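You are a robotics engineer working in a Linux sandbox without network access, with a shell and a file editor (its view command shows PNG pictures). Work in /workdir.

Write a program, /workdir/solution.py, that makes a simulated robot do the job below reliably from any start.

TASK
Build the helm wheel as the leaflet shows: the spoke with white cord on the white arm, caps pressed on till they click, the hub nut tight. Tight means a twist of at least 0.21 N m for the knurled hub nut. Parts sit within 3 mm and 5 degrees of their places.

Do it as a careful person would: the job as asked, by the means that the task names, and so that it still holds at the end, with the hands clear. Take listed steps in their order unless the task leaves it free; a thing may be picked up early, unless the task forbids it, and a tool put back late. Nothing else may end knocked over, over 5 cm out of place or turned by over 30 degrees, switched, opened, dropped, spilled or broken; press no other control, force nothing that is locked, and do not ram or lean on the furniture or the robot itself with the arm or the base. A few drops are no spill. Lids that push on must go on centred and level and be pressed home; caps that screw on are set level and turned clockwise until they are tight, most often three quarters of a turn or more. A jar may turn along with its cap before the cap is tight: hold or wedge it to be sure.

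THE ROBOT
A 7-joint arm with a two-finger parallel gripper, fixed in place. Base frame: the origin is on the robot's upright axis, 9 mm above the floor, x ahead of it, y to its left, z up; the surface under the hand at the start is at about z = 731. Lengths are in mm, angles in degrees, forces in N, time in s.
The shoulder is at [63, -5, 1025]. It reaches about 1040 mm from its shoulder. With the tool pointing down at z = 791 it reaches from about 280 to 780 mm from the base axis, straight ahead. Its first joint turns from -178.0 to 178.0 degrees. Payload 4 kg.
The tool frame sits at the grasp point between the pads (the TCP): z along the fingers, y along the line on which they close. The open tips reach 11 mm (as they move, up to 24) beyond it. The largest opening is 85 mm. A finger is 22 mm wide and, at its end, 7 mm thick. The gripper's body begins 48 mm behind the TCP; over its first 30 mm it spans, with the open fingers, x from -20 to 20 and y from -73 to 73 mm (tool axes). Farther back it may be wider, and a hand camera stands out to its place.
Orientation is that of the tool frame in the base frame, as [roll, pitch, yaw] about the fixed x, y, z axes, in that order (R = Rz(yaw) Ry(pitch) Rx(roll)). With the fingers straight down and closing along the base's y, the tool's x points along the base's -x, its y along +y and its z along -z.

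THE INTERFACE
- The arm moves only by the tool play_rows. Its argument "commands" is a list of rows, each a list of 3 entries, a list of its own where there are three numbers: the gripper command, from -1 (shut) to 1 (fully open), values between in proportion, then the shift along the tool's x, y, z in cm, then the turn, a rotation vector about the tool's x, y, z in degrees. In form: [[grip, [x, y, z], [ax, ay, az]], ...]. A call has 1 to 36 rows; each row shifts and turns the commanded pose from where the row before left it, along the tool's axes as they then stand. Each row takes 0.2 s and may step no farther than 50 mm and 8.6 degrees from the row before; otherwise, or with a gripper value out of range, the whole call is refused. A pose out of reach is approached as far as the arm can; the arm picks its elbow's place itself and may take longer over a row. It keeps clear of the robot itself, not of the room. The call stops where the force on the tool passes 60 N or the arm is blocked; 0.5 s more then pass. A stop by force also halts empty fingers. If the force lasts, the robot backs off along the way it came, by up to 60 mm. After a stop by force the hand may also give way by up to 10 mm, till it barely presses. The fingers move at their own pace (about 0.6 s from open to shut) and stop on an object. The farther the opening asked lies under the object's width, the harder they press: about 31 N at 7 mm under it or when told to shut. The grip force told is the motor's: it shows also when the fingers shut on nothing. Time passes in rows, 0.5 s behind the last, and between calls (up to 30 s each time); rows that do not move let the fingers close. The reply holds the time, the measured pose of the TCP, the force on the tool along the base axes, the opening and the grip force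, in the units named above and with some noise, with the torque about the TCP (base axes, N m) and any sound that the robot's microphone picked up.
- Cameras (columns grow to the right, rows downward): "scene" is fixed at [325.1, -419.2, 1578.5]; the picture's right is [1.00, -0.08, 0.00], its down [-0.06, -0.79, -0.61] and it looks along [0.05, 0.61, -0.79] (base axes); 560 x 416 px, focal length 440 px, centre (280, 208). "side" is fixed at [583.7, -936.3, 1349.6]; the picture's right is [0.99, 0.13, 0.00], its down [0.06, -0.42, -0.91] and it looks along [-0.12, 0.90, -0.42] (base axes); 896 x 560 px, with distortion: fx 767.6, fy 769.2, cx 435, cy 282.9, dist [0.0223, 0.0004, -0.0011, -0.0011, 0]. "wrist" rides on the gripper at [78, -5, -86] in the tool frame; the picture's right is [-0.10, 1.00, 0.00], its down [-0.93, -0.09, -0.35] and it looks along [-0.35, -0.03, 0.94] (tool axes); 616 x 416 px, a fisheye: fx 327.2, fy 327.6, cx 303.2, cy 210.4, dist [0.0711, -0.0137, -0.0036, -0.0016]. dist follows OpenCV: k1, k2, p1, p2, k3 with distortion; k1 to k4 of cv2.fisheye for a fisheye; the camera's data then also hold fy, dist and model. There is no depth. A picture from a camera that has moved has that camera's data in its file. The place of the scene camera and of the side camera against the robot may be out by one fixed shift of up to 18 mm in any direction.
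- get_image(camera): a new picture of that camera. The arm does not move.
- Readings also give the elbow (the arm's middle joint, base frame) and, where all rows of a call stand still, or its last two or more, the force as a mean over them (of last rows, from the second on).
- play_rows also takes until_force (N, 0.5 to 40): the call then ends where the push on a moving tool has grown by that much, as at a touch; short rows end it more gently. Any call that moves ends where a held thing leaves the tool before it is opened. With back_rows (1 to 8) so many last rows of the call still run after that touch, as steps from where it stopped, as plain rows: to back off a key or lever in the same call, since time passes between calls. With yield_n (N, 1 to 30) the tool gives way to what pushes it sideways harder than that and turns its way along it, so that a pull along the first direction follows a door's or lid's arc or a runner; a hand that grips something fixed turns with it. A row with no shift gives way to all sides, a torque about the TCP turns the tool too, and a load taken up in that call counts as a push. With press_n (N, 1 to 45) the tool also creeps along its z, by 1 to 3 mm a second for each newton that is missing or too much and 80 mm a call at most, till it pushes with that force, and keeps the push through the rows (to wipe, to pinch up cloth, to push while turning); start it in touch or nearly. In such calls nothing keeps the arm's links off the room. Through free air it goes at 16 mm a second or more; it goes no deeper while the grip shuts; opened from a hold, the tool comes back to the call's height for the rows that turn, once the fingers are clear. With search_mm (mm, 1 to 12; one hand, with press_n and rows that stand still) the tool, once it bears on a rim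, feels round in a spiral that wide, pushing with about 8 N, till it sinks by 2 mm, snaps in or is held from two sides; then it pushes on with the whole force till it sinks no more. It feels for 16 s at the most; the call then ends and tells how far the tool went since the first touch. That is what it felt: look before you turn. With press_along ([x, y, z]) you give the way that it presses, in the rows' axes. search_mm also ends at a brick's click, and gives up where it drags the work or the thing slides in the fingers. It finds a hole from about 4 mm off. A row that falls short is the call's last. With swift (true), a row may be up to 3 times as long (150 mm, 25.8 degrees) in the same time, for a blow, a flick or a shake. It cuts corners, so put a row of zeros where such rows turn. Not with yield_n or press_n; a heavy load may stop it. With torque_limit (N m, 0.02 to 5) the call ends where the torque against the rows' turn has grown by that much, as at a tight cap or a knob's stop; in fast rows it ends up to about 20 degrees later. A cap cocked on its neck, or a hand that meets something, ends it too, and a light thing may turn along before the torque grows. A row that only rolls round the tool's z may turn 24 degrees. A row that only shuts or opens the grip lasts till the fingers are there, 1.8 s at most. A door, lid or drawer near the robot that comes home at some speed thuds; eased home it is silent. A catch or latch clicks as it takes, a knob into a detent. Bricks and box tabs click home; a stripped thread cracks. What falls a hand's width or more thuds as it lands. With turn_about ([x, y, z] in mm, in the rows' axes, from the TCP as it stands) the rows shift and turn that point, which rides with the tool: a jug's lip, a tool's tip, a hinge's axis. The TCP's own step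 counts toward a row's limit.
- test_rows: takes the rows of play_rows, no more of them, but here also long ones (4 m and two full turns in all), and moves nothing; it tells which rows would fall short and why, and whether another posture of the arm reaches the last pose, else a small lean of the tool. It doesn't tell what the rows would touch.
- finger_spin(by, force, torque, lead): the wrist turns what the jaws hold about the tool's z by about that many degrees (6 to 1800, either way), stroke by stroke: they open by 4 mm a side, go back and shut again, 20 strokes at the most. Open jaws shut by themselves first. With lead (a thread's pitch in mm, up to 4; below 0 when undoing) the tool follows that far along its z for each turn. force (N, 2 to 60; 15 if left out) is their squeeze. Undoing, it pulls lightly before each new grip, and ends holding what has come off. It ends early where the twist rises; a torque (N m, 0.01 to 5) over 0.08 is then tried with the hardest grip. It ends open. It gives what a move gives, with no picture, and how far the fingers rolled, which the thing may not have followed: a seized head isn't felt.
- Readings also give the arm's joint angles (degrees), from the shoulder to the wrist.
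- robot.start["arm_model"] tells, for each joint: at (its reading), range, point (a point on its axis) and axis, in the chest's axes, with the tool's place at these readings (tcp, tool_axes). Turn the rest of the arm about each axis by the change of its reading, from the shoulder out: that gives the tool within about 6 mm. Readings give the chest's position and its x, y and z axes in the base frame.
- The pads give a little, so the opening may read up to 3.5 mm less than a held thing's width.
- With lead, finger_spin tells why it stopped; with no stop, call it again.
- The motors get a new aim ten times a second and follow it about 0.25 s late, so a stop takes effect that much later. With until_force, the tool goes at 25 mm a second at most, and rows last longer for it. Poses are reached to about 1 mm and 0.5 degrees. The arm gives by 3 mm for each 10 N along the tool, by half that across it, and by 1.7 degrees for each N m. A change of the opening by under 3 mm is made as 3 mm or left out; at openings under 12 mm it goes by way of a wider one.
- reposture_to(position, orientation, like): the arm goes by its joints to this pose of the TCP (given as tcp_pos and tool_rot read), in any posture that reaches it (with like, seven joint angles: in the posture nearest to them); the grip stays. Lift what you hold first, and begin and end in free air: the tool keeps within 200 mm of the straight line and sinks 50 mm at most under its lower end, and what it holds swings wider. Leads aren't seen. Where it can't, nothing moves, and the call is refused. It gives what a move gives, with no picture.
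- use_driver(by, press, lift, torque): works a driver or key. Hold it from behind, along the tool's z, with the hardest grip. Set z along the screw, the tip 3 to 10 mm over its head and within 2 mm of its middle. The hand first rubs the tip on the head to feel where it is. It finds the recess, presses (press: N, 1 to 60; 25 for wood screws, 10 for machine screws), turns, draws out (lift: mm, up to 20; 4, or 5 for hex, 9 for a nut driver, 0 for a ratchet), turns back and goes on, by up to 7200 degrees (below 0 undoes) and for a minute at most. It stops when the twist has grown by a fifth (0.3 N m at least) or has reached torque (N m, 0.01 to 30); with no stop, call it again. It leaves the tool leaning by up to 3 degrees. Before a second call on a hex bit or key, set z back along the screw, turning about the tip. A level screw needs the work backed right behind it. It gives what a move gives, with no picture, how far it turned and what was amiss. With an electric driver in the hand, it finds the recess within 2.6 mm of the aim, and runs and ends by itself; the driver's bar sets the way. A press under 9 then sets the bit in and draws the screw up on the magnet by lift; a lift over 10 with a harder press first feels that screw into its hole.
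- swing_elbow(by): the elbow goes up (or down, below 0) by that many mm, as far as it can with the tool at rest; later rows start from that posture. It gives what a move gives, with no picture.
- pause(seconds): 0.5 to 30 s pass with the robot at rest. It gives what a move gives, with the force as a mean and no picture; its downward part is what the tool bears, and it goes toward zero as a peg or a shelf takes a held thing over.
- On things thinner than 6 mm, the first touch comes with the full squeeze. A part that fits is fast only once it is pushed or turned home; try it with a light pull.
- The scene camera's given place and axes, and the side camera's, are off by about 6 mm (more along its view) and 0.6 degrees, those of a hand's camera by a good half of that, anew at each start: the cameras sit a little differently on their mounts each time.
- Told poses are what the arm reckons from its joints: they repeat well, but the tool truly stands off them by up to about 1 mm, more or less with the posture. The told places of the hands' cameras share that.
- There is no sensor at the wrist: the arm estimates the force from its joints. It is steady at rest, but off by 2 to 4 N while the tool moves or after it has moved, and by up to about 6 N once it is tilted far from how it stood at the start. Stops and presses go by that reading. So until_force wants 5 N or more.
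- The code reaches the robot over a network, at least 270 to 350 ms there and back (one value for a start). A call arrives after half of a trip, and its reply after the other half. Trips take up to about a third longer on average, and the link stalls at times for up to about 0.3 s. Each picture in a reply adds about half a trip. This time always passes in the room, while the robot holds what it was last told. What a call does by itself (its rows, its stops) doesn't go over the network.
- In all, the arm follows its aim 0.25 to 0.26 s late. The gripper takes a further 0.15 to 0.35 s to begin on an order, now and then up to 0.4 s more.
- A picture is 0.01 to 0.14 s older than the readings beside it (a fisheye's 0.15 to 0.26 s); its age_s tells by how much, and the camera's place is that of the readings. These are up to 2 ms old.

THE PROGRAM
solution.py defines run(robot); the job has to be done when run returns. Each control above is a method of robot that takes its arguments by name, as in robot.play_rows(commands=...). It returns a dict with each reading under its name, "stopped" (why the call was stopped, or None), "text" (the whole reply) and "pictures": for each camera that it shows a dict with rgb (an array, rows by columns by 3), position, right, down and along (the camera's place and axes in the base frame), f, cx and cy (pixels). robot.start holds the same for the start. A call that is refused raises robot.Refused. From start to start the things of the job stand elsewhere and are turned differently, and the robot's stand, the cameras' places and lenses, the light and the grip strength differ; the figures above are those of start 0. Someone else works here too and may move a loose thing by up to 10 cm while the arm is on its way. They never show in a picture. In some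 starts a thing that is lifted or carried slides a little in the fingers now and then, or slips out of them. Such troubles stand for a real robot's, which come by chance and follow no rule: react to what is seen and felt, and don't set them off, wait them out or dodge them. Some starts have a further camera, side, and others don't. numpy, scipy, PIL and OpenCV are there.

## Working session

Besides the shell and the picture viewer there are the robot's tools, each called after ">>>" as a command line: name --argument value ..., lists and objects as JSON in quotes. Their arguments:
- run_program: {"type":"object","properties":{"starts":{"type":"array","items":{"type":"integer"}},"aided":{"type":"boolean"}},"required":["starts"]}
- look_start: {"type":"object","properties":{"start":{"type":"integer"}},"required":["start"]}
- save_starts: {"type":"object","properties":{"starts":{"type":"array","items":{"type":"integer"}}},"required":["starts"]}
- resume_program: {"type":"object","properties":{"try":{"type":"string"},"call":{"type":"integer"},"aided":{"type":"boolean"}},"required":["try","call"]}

Start 0 reads:
time_s: 0.0
tcp_pos: [450.2, 303.5, 1041.6]
tool_rot: [-180.0, 0.0, 179.9]
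ft_force: [0.0, 0.0, 0.0]
moment: [0.0, 0.0, 0.0]
finger_gap: 85.1
grasp_force: 0.0
joint angles: [32.0, 26.5, -9.5, 73.2, 4.3, 80.7, 138.7]
elbow: [220.7, 93.9, 1401.9]
chest position: [-0.1, -0.0, 1024.9]
chest axes: [[1.0, -0.0004, 0.0], [0.0004, 1.0, 0.0], [0.0, 0.0, 1.0]]
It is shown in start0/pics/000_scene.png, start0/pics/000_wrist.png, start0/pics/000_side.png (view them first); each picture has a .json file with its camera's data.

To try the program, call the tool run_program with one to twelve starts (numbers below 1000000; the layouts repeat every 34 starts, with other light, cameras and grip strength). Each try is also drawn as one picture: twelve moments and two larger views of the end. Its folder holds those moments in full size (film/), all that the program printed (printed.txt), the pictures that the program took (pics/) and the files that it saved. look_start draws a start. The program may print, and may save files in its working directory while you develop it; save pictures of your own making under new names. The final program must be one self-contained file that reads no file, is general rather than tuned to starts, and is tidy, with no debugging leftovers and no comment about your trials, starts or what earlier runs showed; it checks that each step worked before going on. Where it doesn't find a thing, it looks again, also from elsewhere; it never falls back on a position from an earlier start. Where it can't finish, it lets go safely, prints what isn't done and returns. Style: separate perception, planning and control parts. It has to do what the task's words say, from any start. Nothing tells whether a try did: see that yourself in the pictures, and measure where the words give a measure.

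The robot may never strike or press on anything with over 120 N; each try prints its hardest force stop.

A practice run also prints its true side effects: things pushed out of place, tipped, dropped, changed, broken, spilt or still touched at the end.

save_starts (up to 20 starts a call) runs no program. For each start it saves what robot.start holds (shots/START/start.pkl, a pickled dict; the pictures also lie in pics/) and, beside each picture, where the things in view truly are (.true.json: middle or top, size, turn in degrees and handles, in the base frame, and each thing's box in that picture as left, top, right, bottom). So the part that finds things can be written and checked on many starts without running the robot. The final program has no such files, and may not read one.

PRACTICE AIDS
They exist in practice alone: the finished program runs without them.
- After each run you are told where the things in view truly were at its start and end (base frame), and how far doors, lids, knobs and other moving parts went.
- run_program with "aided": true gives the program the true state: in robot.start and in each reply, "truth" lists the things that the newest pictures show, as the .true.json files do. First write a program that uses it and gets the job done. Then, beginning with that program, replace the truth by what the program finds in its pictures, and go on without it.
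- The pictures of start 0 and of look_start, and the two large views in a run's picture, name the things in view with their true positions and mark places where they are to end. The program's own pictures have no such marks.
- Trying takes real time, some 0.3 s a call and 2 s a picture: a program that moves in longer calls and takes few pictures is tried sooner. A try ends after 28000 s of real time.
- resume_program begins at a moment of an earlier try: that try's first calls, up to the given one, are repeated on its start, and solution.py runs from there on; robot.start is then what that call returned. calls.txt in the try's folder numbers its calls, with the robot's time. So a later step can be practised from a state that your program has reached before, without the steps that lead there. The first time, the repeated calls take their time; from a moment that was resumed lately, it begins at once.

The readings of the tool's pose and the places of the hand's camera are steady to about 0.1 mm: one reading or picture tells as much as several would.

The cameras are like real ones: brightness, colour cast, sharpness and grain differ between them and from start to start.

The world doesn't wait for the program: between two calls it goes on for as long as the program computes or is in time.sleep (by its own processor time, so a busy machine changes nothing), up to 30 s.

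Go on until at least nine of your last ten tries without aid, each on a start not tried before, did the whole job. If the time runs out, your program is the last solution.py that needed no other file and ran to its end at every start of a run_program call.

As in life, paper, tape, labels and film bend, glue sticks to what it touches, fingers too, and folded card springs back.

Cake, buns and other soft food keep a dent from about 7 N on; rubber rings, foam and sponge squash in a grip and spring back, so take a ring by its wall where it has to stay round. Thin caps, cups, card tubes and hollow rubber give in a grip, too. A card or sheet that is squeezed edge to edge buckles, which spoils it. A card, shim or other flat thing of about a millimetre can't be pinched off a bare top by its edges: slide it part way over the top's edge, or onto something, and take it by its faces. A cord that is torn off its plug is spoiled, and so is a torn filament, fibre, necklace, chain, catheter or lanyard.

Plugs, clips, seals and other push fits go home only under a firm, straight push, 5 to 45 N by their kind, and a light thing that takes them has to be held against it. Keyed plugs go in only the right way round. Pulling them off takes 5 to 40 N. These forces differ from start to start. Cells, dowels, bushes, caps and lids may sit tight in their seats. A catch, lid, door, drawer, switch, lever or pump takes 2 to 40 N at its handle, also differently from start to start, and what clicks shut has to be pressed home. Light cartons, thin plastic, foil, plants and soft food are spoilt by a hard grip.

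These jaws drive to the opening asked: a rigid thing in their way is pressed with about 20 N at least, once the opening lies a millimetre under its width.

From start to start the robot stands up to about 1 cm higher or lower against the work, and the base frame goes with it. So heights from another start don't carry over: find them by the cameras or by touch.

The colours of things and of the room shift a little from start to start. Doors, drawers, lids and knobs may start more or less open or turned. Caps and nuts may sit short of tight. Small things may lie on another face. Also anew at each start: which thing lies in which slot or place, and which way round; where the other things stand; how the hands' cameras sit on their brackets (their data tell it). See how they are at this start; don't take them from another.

```bash
cd /workdir; ls -laR . | head -50; cat start0/pics/*.json; nproc; python3 -c "import cv2, numpy, scipy; print(cv2.__version__, numpy.__version__, scipy.__version__)"
```

```text
.:
total 16
drwxr-xr-x  4 agent agent 4096 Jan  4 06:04 .
drwxr-xr-x 22 root  root  4096 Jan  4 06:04 ..
drwxr-xr-x  2 agent agent 4096 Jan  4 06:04 pics
drwxr-xr-x  3 agent agent 4096 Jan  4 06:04 start0

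./pics:
total 8
drwxr-xr-x 2 agent agent 4096 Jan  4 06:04 .
drwxr-xr-x 4 agent agent 4096 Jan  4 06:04 ..

./start0:
total 12
drwxr-xr-x 3 agent agent 4096 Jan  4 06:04 .
drwxr-xr-x 4 agent agent 4096 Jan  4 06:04 ..
drwxr-xr-x 2 agent agent 4096 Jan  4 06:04 pics

./start0/pics:
total 1424
drwxr-xr-x 2 agent agent   4096 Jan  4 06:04 .
drwxr-xr-x 3 agent agent   4096 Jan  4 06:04 ..
-rw-r--r-- 1 agent agent    196 Jan  1  1970 000_scene.json
-rw-r--r-- 1 agent agent 385192 Jan  1  1970 000_scene.png
-rw-r--r-- 1 agent agent    274 Jan  1  1970 000_side.json
-rw-r--r-- 1 agent agent 643348 Jan  1  1970 000_side.png
-rw-r--r-- 1 agent agent    276 Jan  1  1970 000_wrist.json
-rw-r--r-- 1 agent agent 399436 Jan  1  1970 000_wrist.png
{"position": [325.1, -419.2, 1578.5], "right": [0.9969, -0.079, 0.0], "down": [-0.0628, -0.7914, -0.6081], "along": [0.0481, 0.6062, -0.7938], "f": 440.4, "cx": 280.0, "cy": 208.0, "age_s": 0.048}{"position": [583.7, -936.3, 1349.6], "right": [0.9916, 0.1297, 0.0], "down": [0.055, -0.4209, -0.9054], "along": [-0.1174, 0.8978, -0.4245], "f": 767.6, "cx": 435.0, "cy": 282.9, "fy": 769.2, "dist": [0.0223, 0.0004, -0.0011, -0.0011, 0], "model": "radial", "age_s": 0.048}{"position": [373.1, 297.6, 1128.1], "right": [0.1006, 0.9949, -0.0013], "down": [0.9306, -0.0937, 0.3538], "along": [0.3519, -0.0367, -0.9353], "f": 327.2, "cx": 303.2, "cy": 210.4, "fy": 327.6, "dist": [0.0711, -0.0137, -0.0036, -0.0016], "model": "fisheye", "age_s": 0.205}2
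4.12.0 2.3.5 1.16.1
```

View /workdir/start0/pics/000_scene.png

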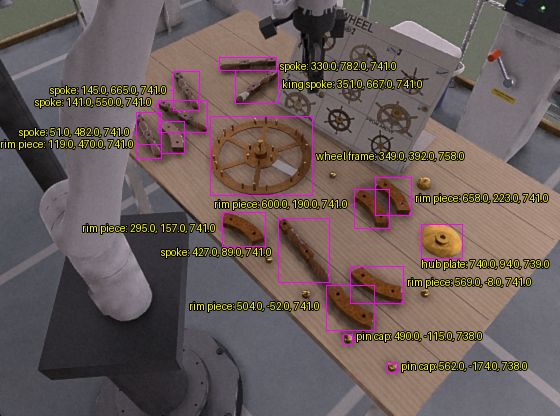

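View /workdir/start0/pics/000_wrist.png

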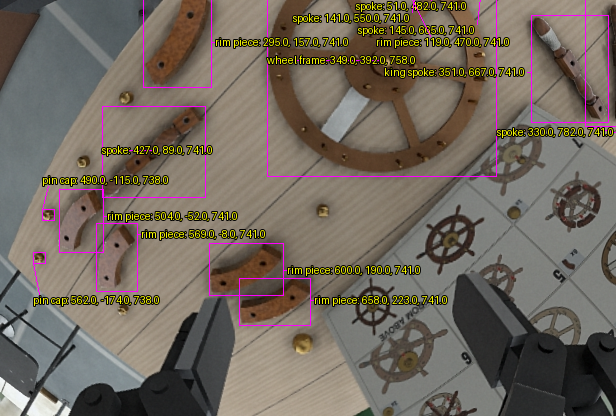

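View /workdir/start0/pics/000_side.png

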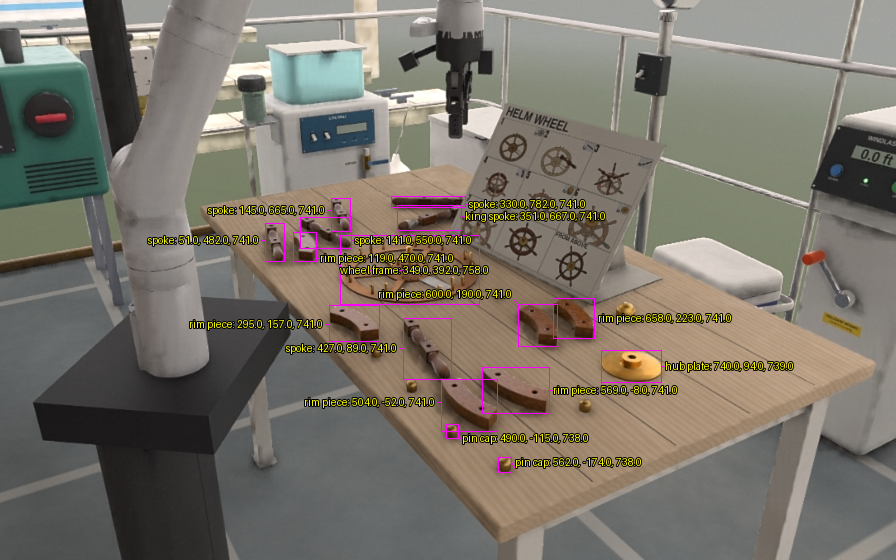

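>>> save_starts --starts '[0,1,2,3,4,5,6,7,8,9,10,11,12,13,14,15,16,17,18,19]'

```text
shots/0: start.pkl, pics/000_scene.true.json, pics/000_wrist.true.json, pics/000_side.true.json
shots/1: start.pkl, pics/000_scene.true.json, pics/000_wrist.true.json, pics/000_side.true.json
shots/2: start.pkl, pics/000_scene.true.json, pics/000_wrist.true.json, pics/000_side.true.json
shots/3: start.pkl, pics/000_scene.true.json, pics/000_wrist.true.json, pics/000_side.true.json
shots/4: start.pkl, pics/000_scene.true.json, pics/000_wrist.true.json, pics/000_side.true.json
shots/5: start.pkl, pics/000_scene.true.json, pics/000_wrist.true.json, pics/000_side.true.json
shots/6: start.pkl, pics/000_scene.true.json, pics/000_wrist.true.json, pics/000_side.true.json
shots/7: start.pkl, pics/000_scene.true.json, pics/000_wrist.true.json, pics/000_side.true.json
shots/8: start.pkl, pics/000_scene.true.json, pics/000_wrist.true.json, pics/000_side.true.json
shots/9: start.pkl, pics/000_scene.true.json, pics/000_wrist.true.json, pics/000_side.true.json
shots/10: start.pkl, pics/000_scene.true.json, pics/000_wrist.true.json, pics/000_side.true.json
shots/11: start.pkl, pics/000_scene.true.json, pics/000_wrist.true.json, pics/000_side.true.json
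shots/12: start.pkl, pics/000_scene.true.json, pics/000_wrist.true.json, pics/000_side.true.json
shots/13: start.pkl, pics/000_scene.true.json, pics/000_wrist.true.json, pics/000_side.true.json
shots/14: start.pkl, pics/000_scene.true.json, pics/000_wrist.true.json, pics/000_side.true.json
shots/15: start.pkl, pics/000_scene.true.json, pics/000_wrist.true.json, pics/000_side.true.json
shots/16: start.pkl, pics/000_scene.true.json, pics/000_wrist.true.json, pics/000_side.true.json
shots/17: start.pkl, pics/000_scene.true.json, pics/000_wrist.true.json, pics/000_side.true.json
shots/18: start.pkl, pics/000_scene.true.json, pics/000_wrist.true.json, pics/000_side.true.json
shots/19: start.pkl, pics/000_scene.true.json, pics/000_wrist.true.json, pics/000_side.true.json
```

>>> look_start --start 1

```text
time_s: 0.0
tcp_pos: [172.1, 427.4, 981.0]
tool_rot: [179.8, 0.1, -179.9]
ft_force: [0.0, 0.0, 0.0]
moment: [0.0, 0.0, 0.0]
finger_gap: 85.3
grasp_force: 0.0
joint angles: [75.1, 21.3, -0.2, 92.4, 0.1, 66.1, 104.8]
elbow: [104.9, 145.8, 1417.0]
chest position: [0.2, 0.1, 1024.7]
chest axes: [[1.0, 0.0002, 0.0], [-0.0002, 1.0, 0.0], [0.0, 0.0, 1.0]]
pictures: runs/002_start1/pics/000_scene.png, runs/002_start1/pics/000_wrist.png, runs/002_start1/pics/000_side.png
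```

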